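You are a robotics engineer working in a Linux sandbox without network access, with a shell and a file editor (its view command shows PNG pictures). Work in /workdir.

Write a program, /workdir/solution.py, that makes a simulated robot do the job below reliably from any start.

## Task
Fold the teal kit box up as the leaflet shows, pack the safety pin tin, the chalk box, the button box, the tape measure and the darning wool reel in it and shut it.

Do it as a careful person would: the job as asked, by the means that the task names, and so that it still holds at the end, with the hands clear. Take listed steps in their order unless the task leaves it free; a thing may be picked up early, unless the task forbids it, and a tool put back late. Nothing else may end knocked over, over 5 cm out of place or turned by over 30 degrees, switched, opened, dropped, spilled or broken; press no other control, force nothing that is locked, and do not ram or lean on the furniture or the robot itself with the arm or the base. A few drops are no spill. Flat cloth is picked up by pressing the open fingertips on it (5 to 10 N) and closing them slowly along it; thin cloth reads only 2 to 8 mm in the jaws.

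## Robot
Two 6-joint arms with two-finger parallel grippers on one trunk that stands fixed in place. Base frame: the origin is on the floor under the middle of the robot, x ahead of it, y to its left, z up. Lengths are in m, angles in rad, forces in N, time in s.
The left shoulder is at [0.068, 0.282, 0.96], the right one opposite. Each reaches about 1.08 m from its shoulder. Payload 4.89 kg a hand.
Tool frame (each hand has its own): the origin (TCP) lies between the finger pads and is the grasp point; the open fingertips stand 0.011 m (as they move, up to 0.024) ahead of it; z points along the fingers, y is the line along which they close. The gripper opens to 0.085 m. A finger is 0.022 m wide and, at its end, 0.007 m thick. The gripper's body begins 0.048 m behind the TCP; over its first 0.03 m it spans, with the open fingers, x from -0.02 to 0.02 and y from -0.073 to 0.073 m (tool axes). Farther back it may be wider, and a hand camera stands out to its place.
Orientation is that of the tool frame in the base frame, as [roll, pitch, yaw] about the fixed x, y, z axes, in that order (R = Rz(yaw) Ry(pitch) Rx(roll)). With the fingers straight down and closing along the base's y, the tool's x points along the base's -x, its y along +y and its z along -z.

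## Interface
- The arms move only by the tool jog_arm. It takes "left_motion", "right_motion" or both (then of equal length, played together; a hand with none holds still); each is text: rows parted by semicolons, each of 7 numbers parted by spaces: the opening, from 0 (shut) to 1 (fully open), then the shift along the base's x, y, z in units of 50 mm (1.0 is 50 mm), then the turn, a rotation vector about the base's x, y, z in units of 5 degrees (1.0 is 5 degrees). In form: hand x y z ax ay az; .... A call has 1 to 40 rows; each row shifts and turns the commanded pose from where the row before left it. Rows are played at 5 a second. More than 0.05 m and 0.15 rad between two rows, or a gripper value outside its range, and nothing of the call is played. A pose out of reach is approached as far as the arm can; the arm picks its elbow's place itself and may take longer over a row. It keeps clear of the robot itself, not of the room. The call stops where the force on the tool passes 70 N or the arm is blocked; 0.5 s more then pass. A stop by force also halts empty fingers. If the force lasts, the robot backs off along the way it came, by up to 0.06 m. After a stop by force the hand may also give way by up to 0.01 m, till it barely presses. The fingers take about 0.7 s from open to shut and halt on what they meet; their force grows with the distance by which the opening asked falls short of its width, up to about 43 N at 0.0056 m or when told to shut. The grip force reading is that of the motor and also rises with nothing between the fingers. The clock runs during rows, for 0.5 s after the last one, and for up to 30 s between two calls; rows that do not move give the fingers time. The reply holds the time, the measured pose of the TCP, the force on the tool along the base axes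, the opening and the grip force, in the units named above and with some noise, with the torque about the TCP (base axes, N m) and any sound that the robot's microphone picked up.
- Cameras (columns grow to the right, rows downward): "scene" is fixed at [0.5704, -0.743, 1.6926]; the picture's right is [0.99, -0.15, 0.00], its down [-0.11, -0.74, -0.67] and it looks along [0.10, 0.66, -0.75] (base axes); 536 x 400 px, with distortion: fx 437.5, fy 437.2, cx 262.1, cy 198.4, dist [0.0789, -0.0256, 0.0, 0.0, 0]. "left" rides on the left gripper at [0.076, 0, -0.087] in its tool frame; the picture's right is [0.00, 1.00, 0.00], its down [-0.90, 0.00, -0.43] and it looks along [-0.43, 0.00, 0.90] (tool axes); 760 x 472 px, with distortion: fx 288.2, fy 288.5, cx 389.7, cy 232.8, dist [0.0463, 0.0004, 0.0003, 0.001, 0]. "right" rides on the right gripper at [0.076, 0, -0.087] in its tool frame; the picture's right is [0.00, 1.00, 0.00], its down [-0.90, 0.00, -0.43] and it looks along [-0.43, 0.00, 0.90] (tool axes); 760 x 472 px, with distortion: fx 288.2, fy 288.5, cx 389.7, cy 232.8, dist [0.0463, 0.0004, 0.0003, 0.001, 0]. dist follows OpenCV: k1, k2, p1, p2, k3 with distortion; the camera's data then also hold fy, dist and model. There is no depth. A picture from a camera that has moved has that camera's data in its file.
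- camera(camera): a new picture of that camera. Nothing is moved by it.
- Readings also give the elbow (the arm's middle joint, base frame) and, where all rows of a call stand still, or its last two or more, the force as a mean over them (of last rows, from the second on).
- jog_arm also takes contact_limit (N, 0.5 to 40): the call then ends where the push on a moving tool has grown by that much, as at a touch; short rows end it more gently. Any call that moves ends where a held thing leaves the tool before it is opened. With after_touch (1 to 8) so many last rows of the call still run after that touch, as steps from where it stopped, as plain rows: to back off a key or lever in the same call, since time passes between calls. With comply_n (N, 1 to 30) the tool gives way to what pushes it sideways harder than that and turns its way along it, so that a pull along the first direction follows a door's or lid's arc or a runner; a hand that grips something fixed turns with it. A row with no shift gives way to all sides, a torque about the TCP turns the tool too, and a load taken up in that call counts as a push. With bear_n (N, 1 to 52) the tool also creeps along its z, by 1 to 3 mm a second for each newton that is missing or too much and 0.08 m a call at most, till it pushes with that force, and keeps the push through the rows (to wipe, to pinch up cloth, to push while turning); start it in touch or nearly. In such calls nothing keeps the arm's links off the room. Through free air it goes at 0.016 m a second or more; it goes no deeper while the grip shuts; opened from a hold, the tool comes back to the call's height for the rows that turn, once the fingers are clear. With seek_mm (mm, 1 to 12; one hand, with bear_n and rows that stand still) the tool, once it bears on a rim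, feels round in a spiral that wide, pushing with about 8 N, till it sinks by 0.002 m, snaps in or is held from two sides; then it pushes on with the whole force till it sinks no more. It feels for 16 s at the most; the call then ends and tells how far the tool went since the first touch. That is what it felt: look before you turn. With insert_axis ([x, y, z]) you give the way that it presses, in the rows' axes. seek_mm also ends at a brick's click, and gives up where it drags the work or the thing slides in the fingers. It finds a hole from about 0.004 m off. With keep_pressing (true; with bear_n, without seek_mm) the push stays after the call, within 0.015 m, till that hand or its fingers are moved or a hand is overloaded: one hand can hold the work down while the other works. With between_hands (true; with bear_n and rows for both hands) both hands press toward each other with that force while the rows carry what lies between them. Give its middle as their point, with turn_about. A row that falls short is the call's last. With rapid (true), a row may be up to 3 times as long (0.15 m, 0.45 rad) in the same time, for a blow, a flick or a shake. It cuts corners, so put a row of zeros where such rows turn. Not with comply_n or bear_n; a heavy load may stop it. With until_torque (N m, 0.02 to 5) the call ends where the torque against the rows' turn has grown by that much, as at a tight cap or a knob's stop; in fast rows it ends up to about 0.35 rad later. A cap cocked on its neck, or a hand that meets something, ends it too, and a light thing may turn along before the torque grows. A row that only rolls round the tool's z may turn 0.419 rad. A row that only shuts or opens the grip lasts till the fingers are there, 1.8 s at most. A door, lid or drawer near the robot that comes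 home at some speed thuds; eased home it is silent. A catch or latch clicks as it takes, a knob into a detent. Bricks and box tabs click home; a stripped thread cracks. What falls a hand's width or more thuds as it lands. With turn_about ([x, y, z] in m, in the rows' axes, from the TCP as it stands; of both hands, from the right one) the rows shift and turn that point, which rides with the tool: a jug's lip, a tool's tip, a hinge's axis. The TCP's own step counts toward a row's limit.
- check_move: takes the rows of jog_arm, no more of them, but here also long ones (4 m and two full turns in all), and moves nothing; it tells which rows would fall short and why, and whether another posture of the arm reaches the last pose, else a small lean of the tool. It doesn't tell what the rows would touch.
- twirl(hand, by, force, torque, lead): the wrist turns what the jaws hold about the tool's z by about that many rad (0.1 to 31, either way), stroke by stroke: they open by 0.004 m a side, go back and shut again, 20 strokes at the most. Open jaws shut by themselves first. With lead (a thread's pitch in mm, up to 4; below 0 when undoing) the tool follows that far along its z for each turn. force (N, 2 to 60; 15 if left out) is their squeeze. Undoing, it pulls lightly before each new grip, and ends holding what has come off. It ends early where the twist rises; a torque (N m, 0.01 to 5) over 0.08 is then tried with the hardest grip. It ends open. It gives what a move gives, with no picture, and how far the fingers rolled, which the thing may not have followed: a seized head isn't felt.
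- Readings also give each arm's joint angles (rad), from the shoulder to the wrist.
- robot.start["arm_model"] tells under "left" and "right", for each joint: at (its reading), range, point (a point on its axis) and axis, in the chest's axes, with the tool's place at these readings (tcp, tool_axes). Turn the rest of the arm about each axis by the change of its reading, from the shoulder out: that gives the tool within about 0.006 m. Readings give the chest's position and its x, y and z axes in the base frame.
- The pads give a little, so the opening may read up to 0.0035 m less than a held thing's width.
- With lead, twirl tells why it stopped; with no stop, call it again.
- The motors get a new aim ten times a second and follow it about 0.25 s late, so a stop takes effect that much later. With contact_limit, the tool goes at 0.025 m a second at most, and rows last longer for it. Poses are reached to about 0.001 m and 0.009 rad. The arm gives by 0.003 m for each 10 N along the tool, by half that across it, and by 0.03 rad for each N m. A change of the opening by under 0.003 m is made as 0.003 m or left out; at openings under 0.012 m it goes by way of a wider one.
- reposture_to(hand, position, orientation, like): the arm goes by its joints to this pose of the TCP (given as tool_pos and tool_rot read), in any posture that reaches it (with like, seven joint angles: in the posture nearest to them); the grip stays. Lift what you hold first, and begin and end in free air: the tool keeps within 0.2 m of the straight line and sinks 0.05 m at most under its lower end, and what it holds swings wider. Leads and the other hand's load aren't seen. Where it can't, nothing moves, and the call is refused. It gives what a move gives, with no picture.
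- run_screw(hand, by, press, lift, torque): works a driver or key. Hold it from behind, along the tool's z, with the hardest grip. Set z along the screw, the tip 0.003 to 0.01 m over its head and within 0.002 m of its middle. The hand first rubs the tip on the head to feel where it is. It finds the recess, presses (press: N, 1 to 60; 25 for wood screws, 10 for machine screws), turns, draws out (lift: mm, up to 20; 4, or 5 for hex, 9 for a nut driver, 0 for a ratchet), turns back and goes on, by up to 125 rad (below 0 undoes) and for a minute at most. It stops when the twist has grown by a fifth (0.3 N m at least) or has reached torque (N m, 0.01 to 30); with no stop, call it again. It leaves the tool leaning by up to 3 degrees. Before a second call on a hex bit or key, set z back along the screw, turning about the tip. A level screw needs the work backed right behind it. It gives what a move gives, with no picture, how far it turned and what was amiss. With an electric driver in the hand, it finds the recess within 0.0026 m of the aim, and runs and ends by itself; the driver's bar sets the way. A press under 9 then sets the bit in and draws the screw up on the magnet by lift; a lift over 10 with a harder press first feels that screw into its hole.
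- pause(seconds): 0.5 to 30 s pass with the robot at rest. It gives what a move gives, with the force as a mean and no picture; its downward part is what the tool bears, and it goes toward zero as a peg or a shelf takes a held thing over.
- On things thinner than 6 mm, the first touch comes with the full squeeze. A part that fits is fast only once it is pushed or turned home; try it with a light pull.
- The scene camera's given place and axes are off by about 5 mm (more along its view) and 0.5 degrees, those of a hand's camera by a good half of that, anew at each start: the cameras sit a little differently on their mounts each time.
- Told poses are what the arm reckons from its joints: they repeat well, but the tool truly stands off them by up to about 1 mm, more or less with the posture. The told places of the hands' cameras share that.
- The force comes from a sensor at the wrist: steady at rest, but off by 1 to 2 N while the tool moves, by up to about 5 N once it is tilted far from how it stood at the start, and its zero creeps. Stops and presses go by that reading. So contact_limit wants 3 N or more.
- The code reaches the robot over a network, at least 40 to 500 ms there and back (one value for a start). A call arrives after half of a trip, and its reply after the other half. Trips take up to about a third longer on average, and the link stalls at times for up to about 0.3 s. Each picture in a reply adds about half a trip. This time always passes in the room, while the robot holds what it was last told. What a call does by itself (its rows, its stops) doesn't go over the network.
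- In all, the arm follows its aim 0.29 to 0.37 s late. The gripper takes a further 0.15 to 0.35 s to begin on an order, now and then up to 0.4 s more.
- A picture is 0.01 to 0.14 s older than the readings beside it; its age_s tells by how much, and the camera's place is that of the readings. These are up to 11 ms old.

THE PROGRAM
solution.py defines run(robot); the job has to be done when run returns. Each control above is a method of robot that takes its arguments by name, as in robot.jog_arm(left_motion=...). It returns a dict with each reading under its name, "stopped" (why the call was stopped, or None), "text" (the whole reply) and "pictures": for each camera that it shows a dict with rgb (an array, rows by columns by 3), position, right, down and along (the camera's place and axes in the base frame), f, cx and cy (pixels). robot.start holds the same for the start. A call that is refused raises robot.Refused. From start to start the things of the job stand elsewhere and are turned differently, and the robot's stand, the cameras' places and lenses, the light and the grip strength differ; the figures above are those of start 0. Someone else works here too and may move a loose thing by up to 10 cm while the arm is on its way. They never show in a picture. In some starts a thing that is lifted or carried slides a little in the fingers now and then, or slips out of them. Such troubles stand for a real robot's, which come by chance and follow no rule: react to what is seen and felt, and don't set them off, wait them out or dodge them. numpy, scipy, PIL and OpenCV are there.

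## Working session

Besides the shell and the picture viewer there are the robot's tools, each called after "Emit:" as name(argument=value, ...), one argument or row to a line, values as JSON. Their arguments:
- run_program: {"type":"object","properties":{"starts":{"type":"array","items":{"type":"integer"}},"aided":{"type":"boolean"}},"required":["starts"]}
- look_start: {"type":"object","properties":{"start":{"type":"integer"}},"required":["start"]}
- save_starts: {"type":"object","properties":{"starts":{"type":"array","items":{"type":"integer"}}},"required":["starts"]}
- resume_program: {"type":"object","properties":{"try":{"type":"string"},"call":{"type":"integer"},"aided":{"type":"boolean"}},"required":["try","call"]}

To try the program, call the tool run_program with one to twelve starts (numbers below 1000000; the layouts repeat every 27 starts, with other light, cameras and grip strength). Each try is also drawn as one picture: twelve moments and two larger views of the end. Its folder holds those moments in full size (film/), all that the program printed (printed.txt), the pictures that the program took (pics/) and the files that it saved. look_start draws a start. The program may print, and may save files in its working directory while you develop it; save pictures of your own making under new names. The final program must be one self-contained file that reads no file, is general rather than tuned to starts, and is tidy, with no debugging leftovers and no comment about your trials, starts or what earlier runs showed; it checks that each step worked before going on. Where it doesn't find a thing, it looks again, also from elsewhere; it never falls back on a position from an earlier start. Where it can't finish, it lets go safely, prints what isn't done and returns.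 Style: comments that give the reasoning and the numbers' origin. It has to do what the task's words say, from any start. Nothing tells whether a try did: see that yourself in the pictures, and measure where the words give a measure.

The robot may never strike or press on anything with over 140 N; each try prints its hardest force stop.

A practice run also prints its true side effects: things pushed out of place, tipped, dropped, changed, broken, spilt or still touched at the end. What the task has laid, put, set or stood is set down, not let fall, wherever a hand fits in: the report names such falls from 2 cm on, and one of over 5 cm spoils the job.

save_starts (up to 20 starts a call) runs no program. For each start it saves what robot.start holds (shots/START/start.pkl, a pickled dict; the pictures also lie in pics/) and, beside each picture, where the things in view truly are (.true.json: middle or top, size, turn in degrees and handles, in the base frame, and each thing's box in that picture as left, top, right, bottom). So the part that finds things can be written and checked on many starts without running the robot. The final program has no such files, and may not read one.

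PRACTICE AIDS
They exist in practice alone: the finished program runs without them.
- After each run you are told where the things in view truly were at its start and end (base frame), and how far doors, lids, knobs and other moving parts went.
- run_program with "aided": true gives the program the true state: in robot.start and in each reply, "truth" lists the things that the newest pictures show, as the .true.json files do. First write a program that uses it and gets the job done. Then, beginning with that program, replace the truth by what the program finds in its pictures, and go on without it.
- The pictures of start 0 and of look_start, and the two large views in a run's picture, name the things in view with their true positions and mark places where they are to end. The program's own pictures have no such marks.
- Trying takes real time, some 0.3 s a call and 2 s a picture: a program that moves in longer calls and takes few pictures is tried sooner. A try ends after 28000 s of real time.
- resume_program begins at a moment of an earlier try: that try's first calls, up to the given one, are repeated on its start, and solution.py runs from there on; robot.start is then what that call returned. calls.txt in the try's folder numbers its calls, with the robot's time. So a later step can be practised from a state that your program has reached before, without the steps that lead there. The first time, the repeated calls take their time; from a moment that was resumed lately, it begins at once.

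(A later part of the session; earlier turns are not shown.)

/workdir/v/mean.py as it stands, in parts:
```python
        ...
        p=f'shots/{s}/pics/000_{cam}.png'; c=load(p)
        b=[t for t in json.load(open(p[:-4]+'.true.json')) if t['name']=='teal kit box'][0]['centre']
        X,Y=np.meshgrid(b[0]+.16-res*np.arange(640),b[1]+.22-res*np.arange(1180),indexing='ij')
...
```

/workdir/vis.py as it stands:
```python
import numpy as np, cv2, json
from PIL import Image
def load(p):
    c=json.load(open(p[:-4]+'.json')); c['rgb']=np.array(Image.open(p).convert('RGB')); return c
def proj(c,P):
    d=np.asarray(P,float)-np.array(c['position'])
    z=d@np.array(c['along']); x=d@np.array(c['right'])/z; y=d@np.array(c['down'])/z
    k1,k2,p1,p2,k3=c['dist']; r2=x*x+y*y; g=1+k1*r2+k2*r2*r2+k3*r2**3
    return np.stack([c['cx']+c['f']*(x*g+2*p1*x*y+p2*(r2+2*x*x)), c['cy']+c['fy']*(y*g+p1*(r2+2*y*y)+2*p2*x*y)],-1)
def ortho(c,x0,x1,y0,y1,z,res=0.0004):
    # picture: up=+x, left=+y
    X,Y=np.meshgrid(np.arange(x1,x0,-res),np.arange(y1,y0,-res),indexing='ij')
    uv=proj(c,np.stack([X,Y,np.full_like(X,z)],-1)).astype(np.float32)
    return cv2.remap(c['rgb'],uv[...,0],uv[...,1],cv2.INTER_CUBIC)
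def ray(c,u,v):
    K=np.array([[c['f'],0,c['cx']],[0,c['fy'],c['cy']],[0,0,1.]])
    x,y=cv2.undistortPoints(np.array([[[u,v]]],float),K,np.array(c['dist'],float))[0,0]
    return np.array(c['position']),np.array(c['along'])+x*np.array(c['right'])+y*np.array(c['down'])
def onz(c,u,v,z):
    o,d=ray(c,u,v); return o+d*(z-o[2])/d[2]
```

View /workdir/v/a.png

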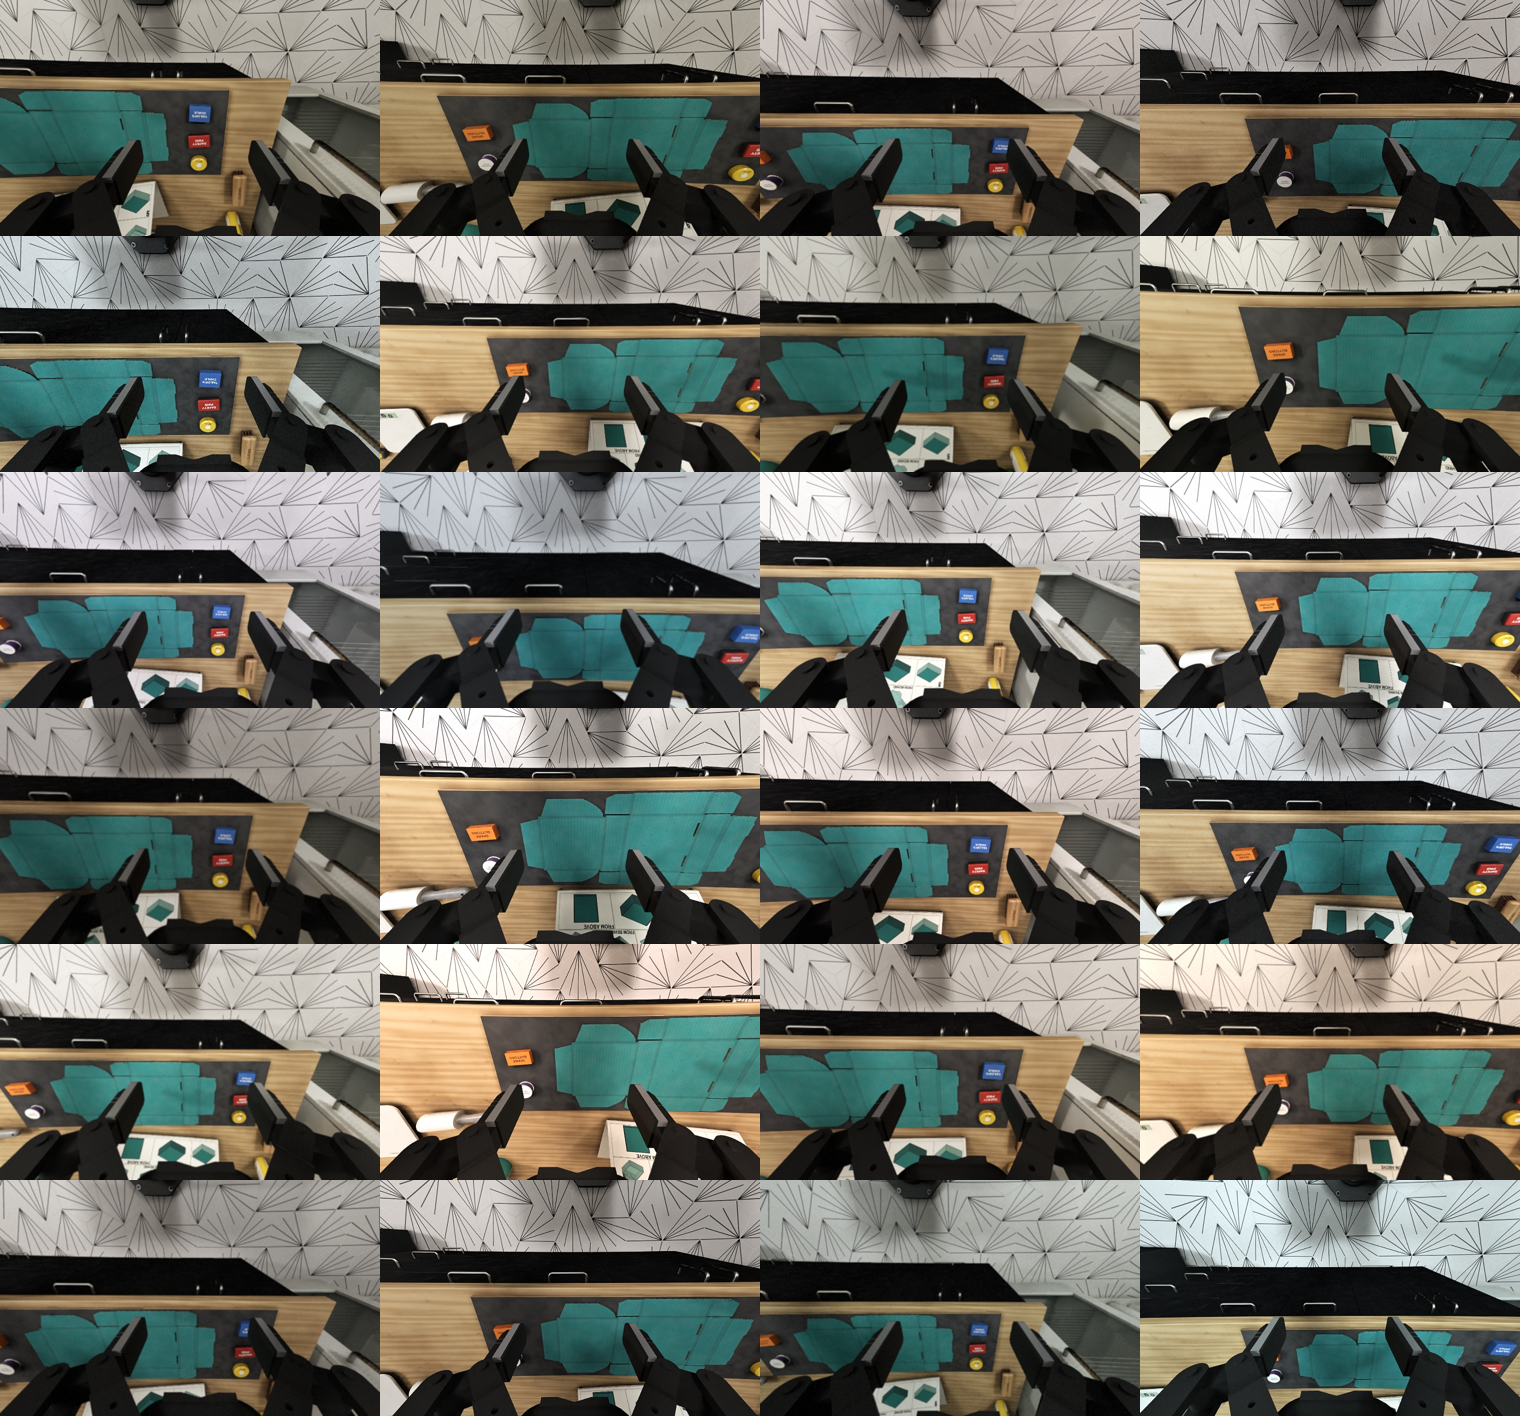

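```bash
cd /workdir && sed -i "s/json.load(open(p\[:-4\]+'.true.json')) if/json.load(open(p[:-4]+'.true.json'))['things'] if/" v/mean.py && python3 v/mean.py
```

```text
54 [[ 1.0191e+00  1.9000e-03 -7.4818e+00]
 [ 4.0000e-04  1.0179e+00  5.9400e-02]
 [-0.0000e+00  0.0000e+00  1.0000e+00]]
54 [[ 1.03220e+00  1.40000e-02 -1.42391e+01]
 [ 4.00000e-04  1.03730e+00 -1.56870e+00]
 [-0.00000e+00  1.00000e-04  1.00000e+00]]
[(76.8, 192.7), (67.9, 193.4), (60.6, 196.4), (35.4, 197.1), (29.7, 194.8), (25.6, 194.4), (-23.7, 195.7), (-33.7, 198.9), (-58.6, 199.4), (-65.9, 196.8), (-76.8, 196.6), (-79.1, 195.1), (-79.6, 193.6), (-82.2, 148.1), (-83.8, 142.3), (-85.3, 141.1), (-86.9, 140.9), (-92.1, 143.4), (-126.2, 143.4), (-130.2, 138.6), (-136.9, 124.3), (-137.7, 87.6), (-139.3, 81.8), (-140.1, 57.7), (-140.1, -80.4), (-137.7, -92.2), (-137.6, -124.9), (-129.2, -141.9), (-125.8, -144.9), (-92.6, -145.2), (-90.1, -144.3), (-87.3, -140.4), (-85.1, -142.2), (-83.8, -144.6), (-85.2, -147.4), (-91.6, -149.8), (-99.8, -155.8), (-108.8, -165.6), (-118.6, -181.4), (-126.3, -196.8), (-127.2, -202.9), (-127.1, -278.6), (-126.2, -281.1), (-122.6, -283.6), (-87.8, -296.1), (-84.6, -298.2), (-82.6, -303.3), (-77.7, -306.1), (-75.8, -308.7), (-66.7, -344.2), (-65.1, -347.7), (-62.7, -349.1), (-36.3, -349.3), (53.1, -346.8), (63.1, -345.9), (65.6, -343.8), (68.1, -336.9), (75.8, -305.2), (80.3, -300.1), (82.3, -295.2), (101.2, -285.1), (116.4, -278.6), (120.8, -275.9), (122.8, -272.7), (123.6, -268.9), (123.6, -250.9), (121.9, -238.2), (120.8, -234.9), (121.4, -225.9), (118.7, -222.6), (118.7, -221.6), (119.9, -220.9), (118.6, -206.9), (120.4, -205.2), (119.3, -199.8), (119.6, -198.6), (120.2, -199.6), (120.7, -197.6), (120.1, -194.1), (109.4, -170.9), (105.3, -165.1), (97.7, -156.6), (92.8, -152.3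), (83.1, -148.1), (81.2, -145.8), (80.7, -143.1), (85.1, -136.3), (85.9, -125.1), (87.1, -122.2), (88.2, -122.9), (88.9, -125.3), (89.4, -136.3), (92.1, -141.4), (94.8, -142.3), (109.2, -141.9), (120.4, -139.4), (122.2, -137.7), (122.6, -135.1), (126.8, -132.4), (130.6, -126.1), (131.7, -118.3), (129.9, -102.7), (130.9, -95.1), (129.3, -90.6), (126.1, -88.6), (120.1, -88.3), (117.2, -89.3), (113.9, -88.6), (100.9, -89.1), (99.3, -87.6), (96.9, -87.4), (95.3, -85.6), (96.4, -83.4), (95.9, -82.1), (92.9, -80.9), (96.6, -79.7), (96.4, -77.4), (95.3, -79.4), (87.1, -79.4), (86.7, -79.9), (90.2, -80.9), (88.8, -82.1), (92.2, -83.9), (90.6, -86.9), (91.1, -90.4), (89.8, -92.9), (89.8, -97.4), (88.4, -102.9), (88.7, -110.9), (87.4, -114.2), (86.2, -110.3), (86.2, -102.1), (82.6, -86.6), (83.9, -83.2), (85.9, -82.1), (83.4, -81.2), (83.3, -79.1), (84.2, -77.6), (80.2, -75.8), (80.3, -70.9), (78.1, -69.1), (77.9, -67.6), (82.9, -59.7), (87.1, -58.8), (88.3, -59.7), (90.6, -63.7), (95.9, -67.4), (93.1, -69.7), (92.7, -71.4), (90.6, -73.6), (91.1, -74.4), (92.1, -74.3), (94.8, -72.3), (95.1, -73.4), (88.6, -78.7), (93.1, -77.6), (92.3, -76.3), (94.9, -74.4), (96.1, -75.9), (97.6, -74.2), (99.2, -75.1), (99.6, -79.8), (102.3, -79.6), (100.9, -78.9), (100.7, -77.1), (101.3, -76.7), (104.2, -77.9), (105.2, -79.6), (113.9, -79.9), (115.1, -79.3), (116.6, -79.9), (117.1, -81.1), (115.8, -80.9), (113.6, -83.1), (116.8, -82.8), (117.4, -81.2), (119.7, -81.3), (121.1, -82.6), (122.1, -80.6), (126.9, -80.7), (130.9, -78.9), (130.6, -77.6), (131.9, -76.2), (131.9, -65.4), (133.7, -53.1), (134.1, -43.1), (133.7, -21.1), (134.8, -8.1), (135.2, 18.6), (134.4, 51.8), (134.9, 67.7), (133.6, 82.3), (133.7, 115.8), (132.6, 121.9), (128.4, 132.1), (126.6, 135.3), (123.7, 137.7), (116.2, 138.8), (93.3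, 139.3), (86.9, 136.7), (84.3, 138.3), (82.9, 143.1), (83.1, 152.2), (81.1, 188.3), (79.9, 190.9)]
```

```bash
cd /workdir && ls && cat mk.sh && cat src/a_motion.py
```

```text
__pycache__
kin.py
lg.py
lib0.py
lib1.py
mk.sh
pics
runs
shots
solution.py
src
start0
t_rng.py
v
vis.py
#!/bin/bash
# usage: mk.sh [devfile]
cd /workdir
if [ -n "$1" ]; then cat src/[a-c]_*.py src/dev0.py "$1" > solution.py; else cat src/[a-d]_*.py > solution.py; fi
python3 -m py_compile solution.py
import re

import numpy as np
import cv2
from scipy.optimize import least_squares
from scipy.spatial.transform import Rotation

LEFT, RIGHT = "left", "right"
HANDS = (LEFT, RIGHT)

# ---------------------------------------------------------------- the gripper
FULL_GAP = 0.085      # widest opening
PAD_HALF = 0.011      # half a pad's width (tool x)
PAD_THICK = 0.0065    # a pad's thickness (tool y)
PAD_SOLE = 0.004      # flat part of a pad's end; its back edge is bevelled
STIFFNESS = 2400.0    # N/m by which the arm gives when it is aimed into a thing
DOWN = np.diag([-1.0, 1.0, -1.0])   # fingers down, camera on the robot's side


class Failed(Exception):
    """A step that could not be done."""


def vec(*values):
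    return np.array(values, float)


def turn(axis, degrees):
    return Rotation.from_euler(axis, degrees, degrees=True).as_matrix()


def stance(forward=0.0, leftward=0.0, yaw=0.0):
    """Tool axes: fingers down, yawed, then pointed forward and to the left (degrees)."""
    return turn("x", leftward) @ turn("y", -forward) @ turn("z", yaw) @ DOWN


def tip_ahead(gap):
    """How far the fingertips stand ahead of the TCP: they ride on links 57 mm long."""
    return 0.023 - 0.0571 + np.sqrt(0.0571 ** 2 - (gap / 2 - 0.0063) ** 2) + 0.0003


class Way:
    """A waypoint: the middle between the fingertips, the tool's axes, the jaws' gap, and
    the longest step (m per row of 0.2 s) on the way there."""

    def __init__(self, tip, axes, gap=0.0, step=0.04):
        self.tip, self.axes, self.gap, self.step = np.array(tip, float), axes, gap, step

    @property
    def tcp(self):
        return self.tip - self.axes[:, 2] * tip_ahead(self.gap)

    def moved(self, shift=(0, 0, 0), gap=None, step=0.04):
        return Way(self.tip + shift, self.axes, self.gap if gap is None else gap, step)


class Arms:
    """Moves both hands through waypoints and keeps track of the commanded poses."""

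    def __init__(self, robot):
        self.robot = robot
        self.state = robot.start if "left_tool_pos" in robot.start else robot.pause(seconds=0.5)
        self.aim = {h: self.measured(h, self.width(h)) for h in HANDS}

    def width(self, hand):
        return min(self.state[hand + "_width"], FULL_GAP)

    def force(self, hand):
        return np.array(self.state[hand + "_contact_force"])

    def measured(self, hand, gap=None):
        gap = self.aim[hand].gap if gap is None else gap
        axes = Rotation.from_euler("xyz", self.state[hand + "_tool_rot"]).as_matrix()
        return Way(self.state[hand + "_tool_pos"] + axes[:, 2] * tip_ahead(gap), axes, gap)

    def _steps(self, hand, ways):
        """The waypoints cut into steps that one row may take."""
        last, steps = self.aim[hand], []
        for way in ways:
            spin = Rotation.from_matrix(way.axes @ last.axes.T).as_rotvec()
            count = int(np.ceil(max(np.linalg.norm(way.tip - last.tip) / way.step,
                                    np.linalg.norm(way.tcp - last.tcp) / 0.045,
                                    abs(way.gap - last.gap) / way.step / 2,
                                    np.linalg.norm(spin) / 0.14, 1) - 1e-6))
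            for part in np.arange(1, count + 1) / count:
                steps.append(Way(last.tip + part * (way.tip - last.tip),
                                 Rotation.from_rotvec(part * spin).as_matrix() @ last.axes,
                                 last.gap + part * (way.gap - last.gap), way.step))
            last = way
        return steps

    def _rows(self, hand, steps):
        last, rows = self.aim[hand], []
        for way in steps:
            spin = Rotation.from_matrix(way.axes @ last.axes.T).as_rotvec(degrees=True)
            row = [np.clip(way.gap / FULL_GAP, 0, 1), *((way.tcp - last.tcp) / 0.05), *(spin / 5)]
            rows.append(" ".join("%.5f" % value for value in row))
            last = way
        return ";".join(rows)

    def go(self, left=None, right=None, carrying=False, **options):
        """Plays lists of waypoints. Returns why the move was stopped, or None.

        A stop makes both hands forget their aims. The robot also stops when card that
        lay between the fingers springs away; unless something is being carried, the move
        is then taken up again, and a hand that was holding the work down presses again."""
        todo = {h: ways for h, ways in ((LEFT, left), (RIGHT, right)) if ways}
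        while todo:
            plans = {h: self._steps(h, ways) for h, ways in todo.items()}
            length = max(len(steps) for steps in plans.values())
            for steps in plans.values():
                steps += [steps[-1]] * (length - len(steps))
            self.state = self.robot.jog_arm(
                **{h + "_motion": self._rows(h, steps[:40]) for h, steps in plans.items()}, **options)
            stopped = self.state["stopped"]
            if not stopped:
                self.aim.update({h: steps[:40][-1] for h, steps in plans.items()})
                todo = {h: steps[40:] for h, steps in plans.items() if length > 40}
                continue
            row = re.search(r"row (\d+)", stopped)
            row = min(int(row.group(1)) if row else length, length, 40)
            todo = {h: plans[h][row - 1:] if h in plans else [self.aim[h]] for h in HANDS}
            self.aim = {h: self.measured(h, todo[h][0].gap) for h in HANDS}
            if carrying or "held thing" not in stopped:
                return stopped
        return None

    def move(self, hand, *ways, **options):
        return self.go(**{hand: list(ways)}, **options)

    def shift(self, hand, shift, step=0.04, gap=None, **options):
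        return self.move(hand, self.aim[hand].moved(shift, gap, step), **options)

    def wait(self, seconds):
        self.state = self.robot.pause(seconds=seconds)
```

```bash
cd /workdir && cat src/c_job.py
```

```text
# ---------------------------------------------------------------- the box
CARD = 0.003
HALF = 0.0865
SIDE = 0.0535
WALL = 0.054
LID = 0.162
LID_HALF = 0.081
TUCK = 0.044
EAR_HINGE = 0.0835
U, V, W = np.eye(3)
SET_TIME = 3.0
FINGER_END = np.array([(0, 0), (0.004, 0), (0.0065, 0.0025), (0.0124, 0.0065)])


def swing(out, degrees):
    """Direction of a panel that lay flat along `out`, and its inward normal."""
    c, s = np.cos(np.radians(degrees)), np.sin(np.radians(degrees))
    return c * out + s * W, -s * out + c * W


class Job:
    def __init__(self, robot):
        self.robot = robot
        self.arms = Arms(robot)
        self.origin, self.axes = np.zeros(3), np.eye(3)

    def local(self, point):
        return self.axes.T @ (point - self.origin)

    def at(self, tip, axes, gap=0.0, step=0.04):
        return Way(self.origin + self.axes @ np.array(tip, float), self.axes @ axes, gap, step)

    def over(self, u, v, w, axes, step=0.04):
        """Shut fingers, with their lowest point at height w."""
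        sole = PAD_HALF * abs(axes[2, 0]) + PAD_SOLE * abs(axes[2, 1])
        return self.at((u, v, w + sole), axes, 0.0, step)

    def pad(self, point, axes, toward, gap, step=0.04):
        """The lower rim of the gripping face of the finger on the `toward` side at a point."""
        across = axes[:, 1] * np.sign(axes[:, 1] @ toward)
        return self.at(point - across * gap / 2 + PAD_HALF * abs(axes[2, 0]) * W, axes, gap, step)

    def hold_ways(self, u, v, axes, force, height=0.09):
        return [self.over(u, v, height, axes), self.over(u, v, 0.012, axes),
                self.over(u, v, CARD - force / STIFFNESS, axes, step=0.007)]

    def lift_edge(self, hand, hinge, out, length, axes, gap, push, angle, floor=-0.001):
        arms = self.arms
        edge = hinge + length * out
        arms.move(hand, self.pad(edge + 0.007 * out + 0.012 * W, axes, out, gap),
                  self.pad(edge + 0.007 * out + floor * W, axes, out, gap, 0.007))
        zero = arms.force(hand)
        depth = 0.004
        for _ in range(3):
            arms.move(hand, self.pad(edge - depth * out + floor * W, axes, out, gap, 0.004))
            felt = (arms.force(hand) - zero) @ (self.axes @ out)
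            if felt > 0.8 * push:
                break
            depth += min((push - felt) / 3000, 0.004)
        ways = []
        for degrees in np.arange(5, angle + 1, 5):
            along, inward = swing(out, degrees)
            ways.append(self.pad(hinge + (length - depth) * along + CARD / 2 * (W - inward) + floor * W,
                                 axes, out, gap, 0.006))
        arms.move(hand, *ways)

    def bend(self, hand, hinge, out, length, axes, first, last, under=0.011):
        lean = (axes[:, 2] @ out) / axes[2, 2]

        def way(degrees, step=0.007):
            gap = np.interp(degrees, (60, 120), (FULL_GAP, 0.04))
            along, inward = swing(out, degrees)
            face = hinge + CARD / 2 * (W - inward)
            if degrees < 90:
                point = face + (length - 0.003) * along - under * (W + lean * out)
                point[2] = max(point[2], 0.001)
            else:
                point = face + (length - under) * along
            return self.pad(point, axes, out, gap, step)

        start = way(first)
        clear = self.axes @ (0.012 * out)
        now = self.arms.aim[hand]
        away = (start.tip + clear - now.tip) * vec(1, 1, 0)
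        self.arms.move(hand, now.moved(away, step=0.012), start.moved(clear, step=0.015),
                       *[way(d) for d in np.linspace(first, last, int((last - first) / 8) + 1)])
        self.arms.shift(hand, way(last).tip - self.arms.measured(hand).tip, step=0.004)
        self.arms.wait(SET_TIME)
        show(self, hand, 'bent'); truth(self,(hand,))
        back = [way(d, 0.016) for d in np.linspace(last, 90, 5)[1:]]
        self.arms.move(hand, *back, back[-1].moved(self.axes @ (0.02 * out + 0.01 * W), step=0.015),
                       back[-1].moved(self.axes @ (0.02 * out + 0.05 * W)))

    def fold_side(self, hand, su):
        sv = 1 if hand == LEFT else -1
        other = RIGHT if hand == LEFT else LEFT
        out, hinge = su * U, vec(su * HALF, sv * 0.04, 0)
        axes = turn("x", -10 * sv) @ stance(-4 * su, 0, -90 * sv)
        start = self.pad(hinge + (SIDE + 0.007) * out + 0.04 * W, axes, out, FULL_GAP)
        self.arms.go(**{hand: [start.moved(0.05 * W), start],
                        other: self.hold_ways(0, -0.05 * sv, stance(0, 30 * sv), 42)})
        self.lift_edge(hand, hinge, out, SIDE, axes, FULL_GAP, 14, 40)
        self.bend(hand, hinge, out, SIDE, axes, 17, 154)

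    def fold_ear(self, hand, su, sv):
        out, on = su * U, sv * V
        corner = vec(su * HALF, sv * EAR_HINGE, 0.012)
        axes = stance(0, -25 * sv, -90 * sv)

        def way(outside, beyond, gap, up=0.0, step=0.012):
            return self.at(corner + (outside - gap / 2) * out + beyond * on + up * W, axes, gap, step)

        wide, tight = 0.054, 0.028
        self.arms.move(hand, way(0.042, 0.036, 0, 0.065, 0.04), way(0.042, 0.036, 0, 0, 0.02),
                       way(0.008, 0.036, 0), way(-0.006, 0.027, 0), way(-0.012, 0.017, 0),
                       way(0.012, 0.017, wide, step=0.03), way(0.012, 0.017, wide),
                       way(0.010, -0.002, wide, 0.003, 0.008), way(0.004, -0.012, 0.044, 0.006, 0.006),
                       way(0.003, -0.026, 0.040, 0.006, 0.006), way(0.003, -0.026, tight, 0.006, 0.003))
        self.arms.wait(SET_TIME)
        truth(self,(hand,),'pinch')
        loose = tight + 0.008
        self.arms.move(hand, way(0.006, -0.026, loose, 0.006), way(0.004, -0.026, loose, 0.006),
                       way(0.004, -0.026, loose, 0.075, 0.015))

    def draw_near(self, distance=0.045):
        axes = stance(15)
        grips = {LEFT: (0.081, 0.172), RIGHT: (0.127, -0.225)}
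        down, pull = {}, {}
        for hand, (u, v) in grips.items():
            start, end = u + PAD_HALF + 0.007, u + PAD_HALF - distance
            down[hand] = [self.over(start, v, 0.03, axes), self.over(start, v, -0.001, axes, 0.01)]
            pull[hand] = [self.over(start, v, 0.0005, axes), self.over(end, v, 0.0005, axes, 0.008),
                          self.over(end, v, 0.0005, axes), self.over(end + 0.01, v, 0.04, axes)]
        self.arms.go(**down)
        self.arms.go(**pull)

    def curl_inner_wall(self):
        axes, hinge, length = stance(0, -4), vec(0, 0.143, 0), 0.055
        start = self.pad(hinge + (length + 0.007) * V + 0.04 * W, axes, V, FULL_GAP)
        self.arms.go([start.moved(0.06 * W), start],
                     [self.over(0, -0.03, CARD - 30 / STIFFNESS, stance(0, 20), 0.007)])
        self.lift_edge(LEFT, hinge, V, length, axes, FULL_GAP, 12, 70)
        self.arms.move(LEFT, self.arms.aim[LEFT].moved(self.axes @ (0.04 * V), step=0.012),
                       self.arms.aim[LEFT].moved(self.axes @ (0.045 * V + 0.03 * W), gap=0))

    def roll_way(self, wall, top, inner, lean, reach=0.036, gap=None, clear=0.0, step=0.008):
        crease = vec(0.04, HALF, CARD / 2) + 0.053 * swing(V, wall)[0] + 0.008 * swing(V, wall + top)[0]
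        along, inward = swing(V, wall + top + inner)
        axes = stance(0, -lean)
        back, up = -axes[:, 1], -axes[:, 2]
        corners = FINGER_END[:, :1] * back + FINGER_END[:, 1:] * up
        rim = crease + reach * along - CARD / 2 * inward - corners[np.argmax(corners @ inward)]
        overhang = (0.051 - reach) * max(0, np.sin(np.radians(90 - lean - wall - top - inner)))
        rim += (overhang + clear) * V
        if gap is None:
            gap = (HALF + CARD / 2 - rim[1]) / np.cos(np.radians(lean))
        return self.at(rim - back * gap / 2, axes, gap, step)

    def press_way(self, wall, top, inner, lean, reach, force, gap=None):
        way = self.roll_way(wall, top, inner, lean, reach, gap)
        push, z = force * self.axes @ swing(V, wall + top + inner)[1], way.axes[:, 2]
        return way.moved((push + (push @ z) * z) / (2 * STIFFNESS), step=0.005)

    def touch(self, point, push, axes, step=0.012):
        """Shut fingers that just touch a face at a point; `push` points into the face."""
        corners = [sign * back * axes[:, 1] - up * axes[:, 2]
                   for back, up in FINGER_END for sign in (1, -1)]
        corner = max(corners, key=lambda corner: corner @ push)
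        edge = PAD_HALF * np.sign(np.round(axes[:, 0] @ push, 3)) * axes[:, 0]
        return self.at(point - corner * (abs(axes[:, 1] @ push) > 1e-3) - edge, axes, 0.0, step)

    def fold_tuck(self, hinge, out, axes, last, left=None):
        start = self.pad(hinge + (TUCK + 0.007) * out + 0.04 * W, axes, out, FULL_GAP)
        self.arms.go(left, [start.moved(0.04 * W), start])
        self.lift_edge(RIGHT, hinge, out, TUCK, axes, FULL_GAP, 16, 40)
        self.bend(RIGHT, hinge, out, TUCK, axes, 17, last)

    def fold_tucks(self):
        arms = self.arms
        arms.go([arms.aim[LEFT].moved(0.08 * W)], [self.over(-0.03, -0.2, 0.12, stance())])
        self.fold_tuck(vec(0, -HALF - WALL - LID, 0), -V, stance(0, 4), 105,
                       self.hold_ways(0, -0.18, stance(0, -30), 45))
        for su in (1, -1):
            self.fold_tuck(vec(su * LID_HALF, -0.255, 0), su * U,
                           turn("x", 10) @ stance(-4 * su, 0, 90), 150)

    def lid_way(self, wall, lid, reach, gap=0.0, step=0.012):
        along, inward = swing(-V, wall + lid)
        crease = vec(0, -HALF, CARD / 2) + WALL * swing(-V, wall)[0]
        point = crease + reach * along - CARD / 2 * inward
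        lean = np.degrees(np.arccos(max((point[1] + HALF + CARD / 2) / FULL_GAP, 0.5)))
        axes = stance(0, lean)
        corners = FINGER_END[:, :1] * axes[:, 1] - FINGER_END[:, 1:] * axes[:, 2]
        rim = point - corners[np.argmax(corners @ inward)]
        return self.at(rim - axes[:, 1] * gap / 2, axes, gap, step)

    def lift_lid(self):
        arms = self.arms
        hinge = vec(0, -HALF, CARD / 2)

        def way(degrees, gap, back=0.0, step=0.025):
            spin, axes = turn("x", -degrees), stance(0, 35, 90)
            tip = vec(-LID_HALF, -0.235, 0.016) - back * axes[:, 2]
            return self.at(hinge + spin @ (tip - hinge), spin @ axes, gap, step)

        arms.go([arms.aim[LEFT].moved(0.1 * W), *self.hold_ways(0, -0.02, stance(0, -20), 15)],
                [way(0, 0.04, 0.07), way(0, 0.03)])
        arms.move(RIGHT, way(0, 0.0, step=0.04))
        arms.move(RIGHT, *[way(d, 0.0) for d in range(5, 61, 5)])
        arms.move(RIGHT, *[way(d, 0.0) for d in range(55, 29, -5)], way(30, 0.03, step=0.04),
                  way(30, 0.03), way(30, 0.03), way(30, 0.03, 0.07))

    def raise_back_wall(self):
        start = self.lid_way(10, 0, 0.15)
        behind = start.moved(self.axes @ (-0.04 * V))
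        self.arms.move(RIGHT, behind.moved(0.1 * W), behind, start,
                       *[self.lid_way(d, 5, 0.148, step=0.025) for d in range(15, 66, 10)],
                       self.lid_way(78, 5, 0.08, step=0.02), self.lid_way(91, 10, 0.04))
        self.arms.wait(SET_TIME)
        self.arms.move(RIGHT, *[self.lid_way(d, 0, r, step=0.025) for d, r in ((75, .1), (60, .15), (30, .15))])

    def shut(self):
        arms = self.arms
        brace = self.touch(vec(0, HALF + CARD / 2, 0.045), -V, stance(0, -50, -90), 0.008)
        arms.go([brace.moved(self.axes @ vec(0, 0.03, 0.07)), brace.moved(self.axes @ (0.01 * V)), brace],
                [self.lid_way(28, 0, 0.15, FULL_GAP, 0.04)])
        self.robot.mark('braced')
        arms.move(RIGHT, *[self.lid_way(d, 5, 0.148, FULL_GAP, 0.025) for d in range(35, 66, 10)],
                  self.lid_way(78, 5, 0.09, FULL_GAP, 0.02),
                  *[self.lid_way(91, d, r, FULL_GAP) for d, r in ((10, .07), (28, .062), (45, .06), (60, .062))])
        show(self, RIGHT, 'ajar'); truth(self, ('right', 'scene', 'left'))
        axes = stance(0, -12, -90)

        def horn(rim, step=0.008):
            return self.touch(rim, -V, axes, step)

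        def at_tip(lid, flap, depth, clear=0.0, step=0.008):
            along, inward = swing(-V, 90 + lid + flap)
            tip = (vec(0, -HALF, CARD / 2 + WALL) + LID * swing(-V, 90 + lid)[0]
                   + TUCK * along - CARD / 2 * inward)
            return horn(tip + depth * axes[:, 2] + clear * V, step)

        arms.move(LEFT, brace.moved(self.axes @ vec(0, 0.03, 0.01), step=0.02), at_tip(61, 55, 0.012, 0.02, 0.04),
                  at_tip(61, 55, 0.012), at_tip(61, 70, 0.016), at_tip(61, 85, 0.02), at_tip(61, 100, 0.023))
        show(self, LEFT, 'pushed'); show(self, RIGHT); truth(self, ('right', 'scene', 'left'))
        arms.go([horn(vec(0, 0.069, 0.063), 0.002), horn(vec(0, 0.073, 0.062), 0.002)],
                [self.lid_way(90, 70, 0.066, FULL_GAP, 0.004), self.lid_way(90, 79, 0.07, FULL_GAP, 0.004)])
        show(self, LEFT, 'in'); show(self, RIGHT); truth(self, ('right', 'scene', 'left'))
        flat = stance(0, 0, -90)
        arms.move(LEFT, horn(vec(0, 0.09, 0.065)), horn(vec(0, 0.09, 0.11), 0.03), self.over(0, 0.073, 0.105, flat),
                  self.over(0, 0.073, 0.057 - 12 / STIFFNESS, flat, 0.008))
        arms.wait(SET_TIME)
        show(self, LEFT, 'home'); show(self, RIGHT); truth(self, ('right', 'scene', 'left'))
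        arms.go([self.over(0, 0.073, 0.08, flat, 0.008), self.over(0, 0.16, 0.18, flat)],
                [arms.aim[RIGHT].moved(self.axes @ vec(0, -0.02, 0.02), step=0.008),
                 arms.aim[RIGHT].moved(self.axes @ vec(0, -0.1, 0.15))])
```

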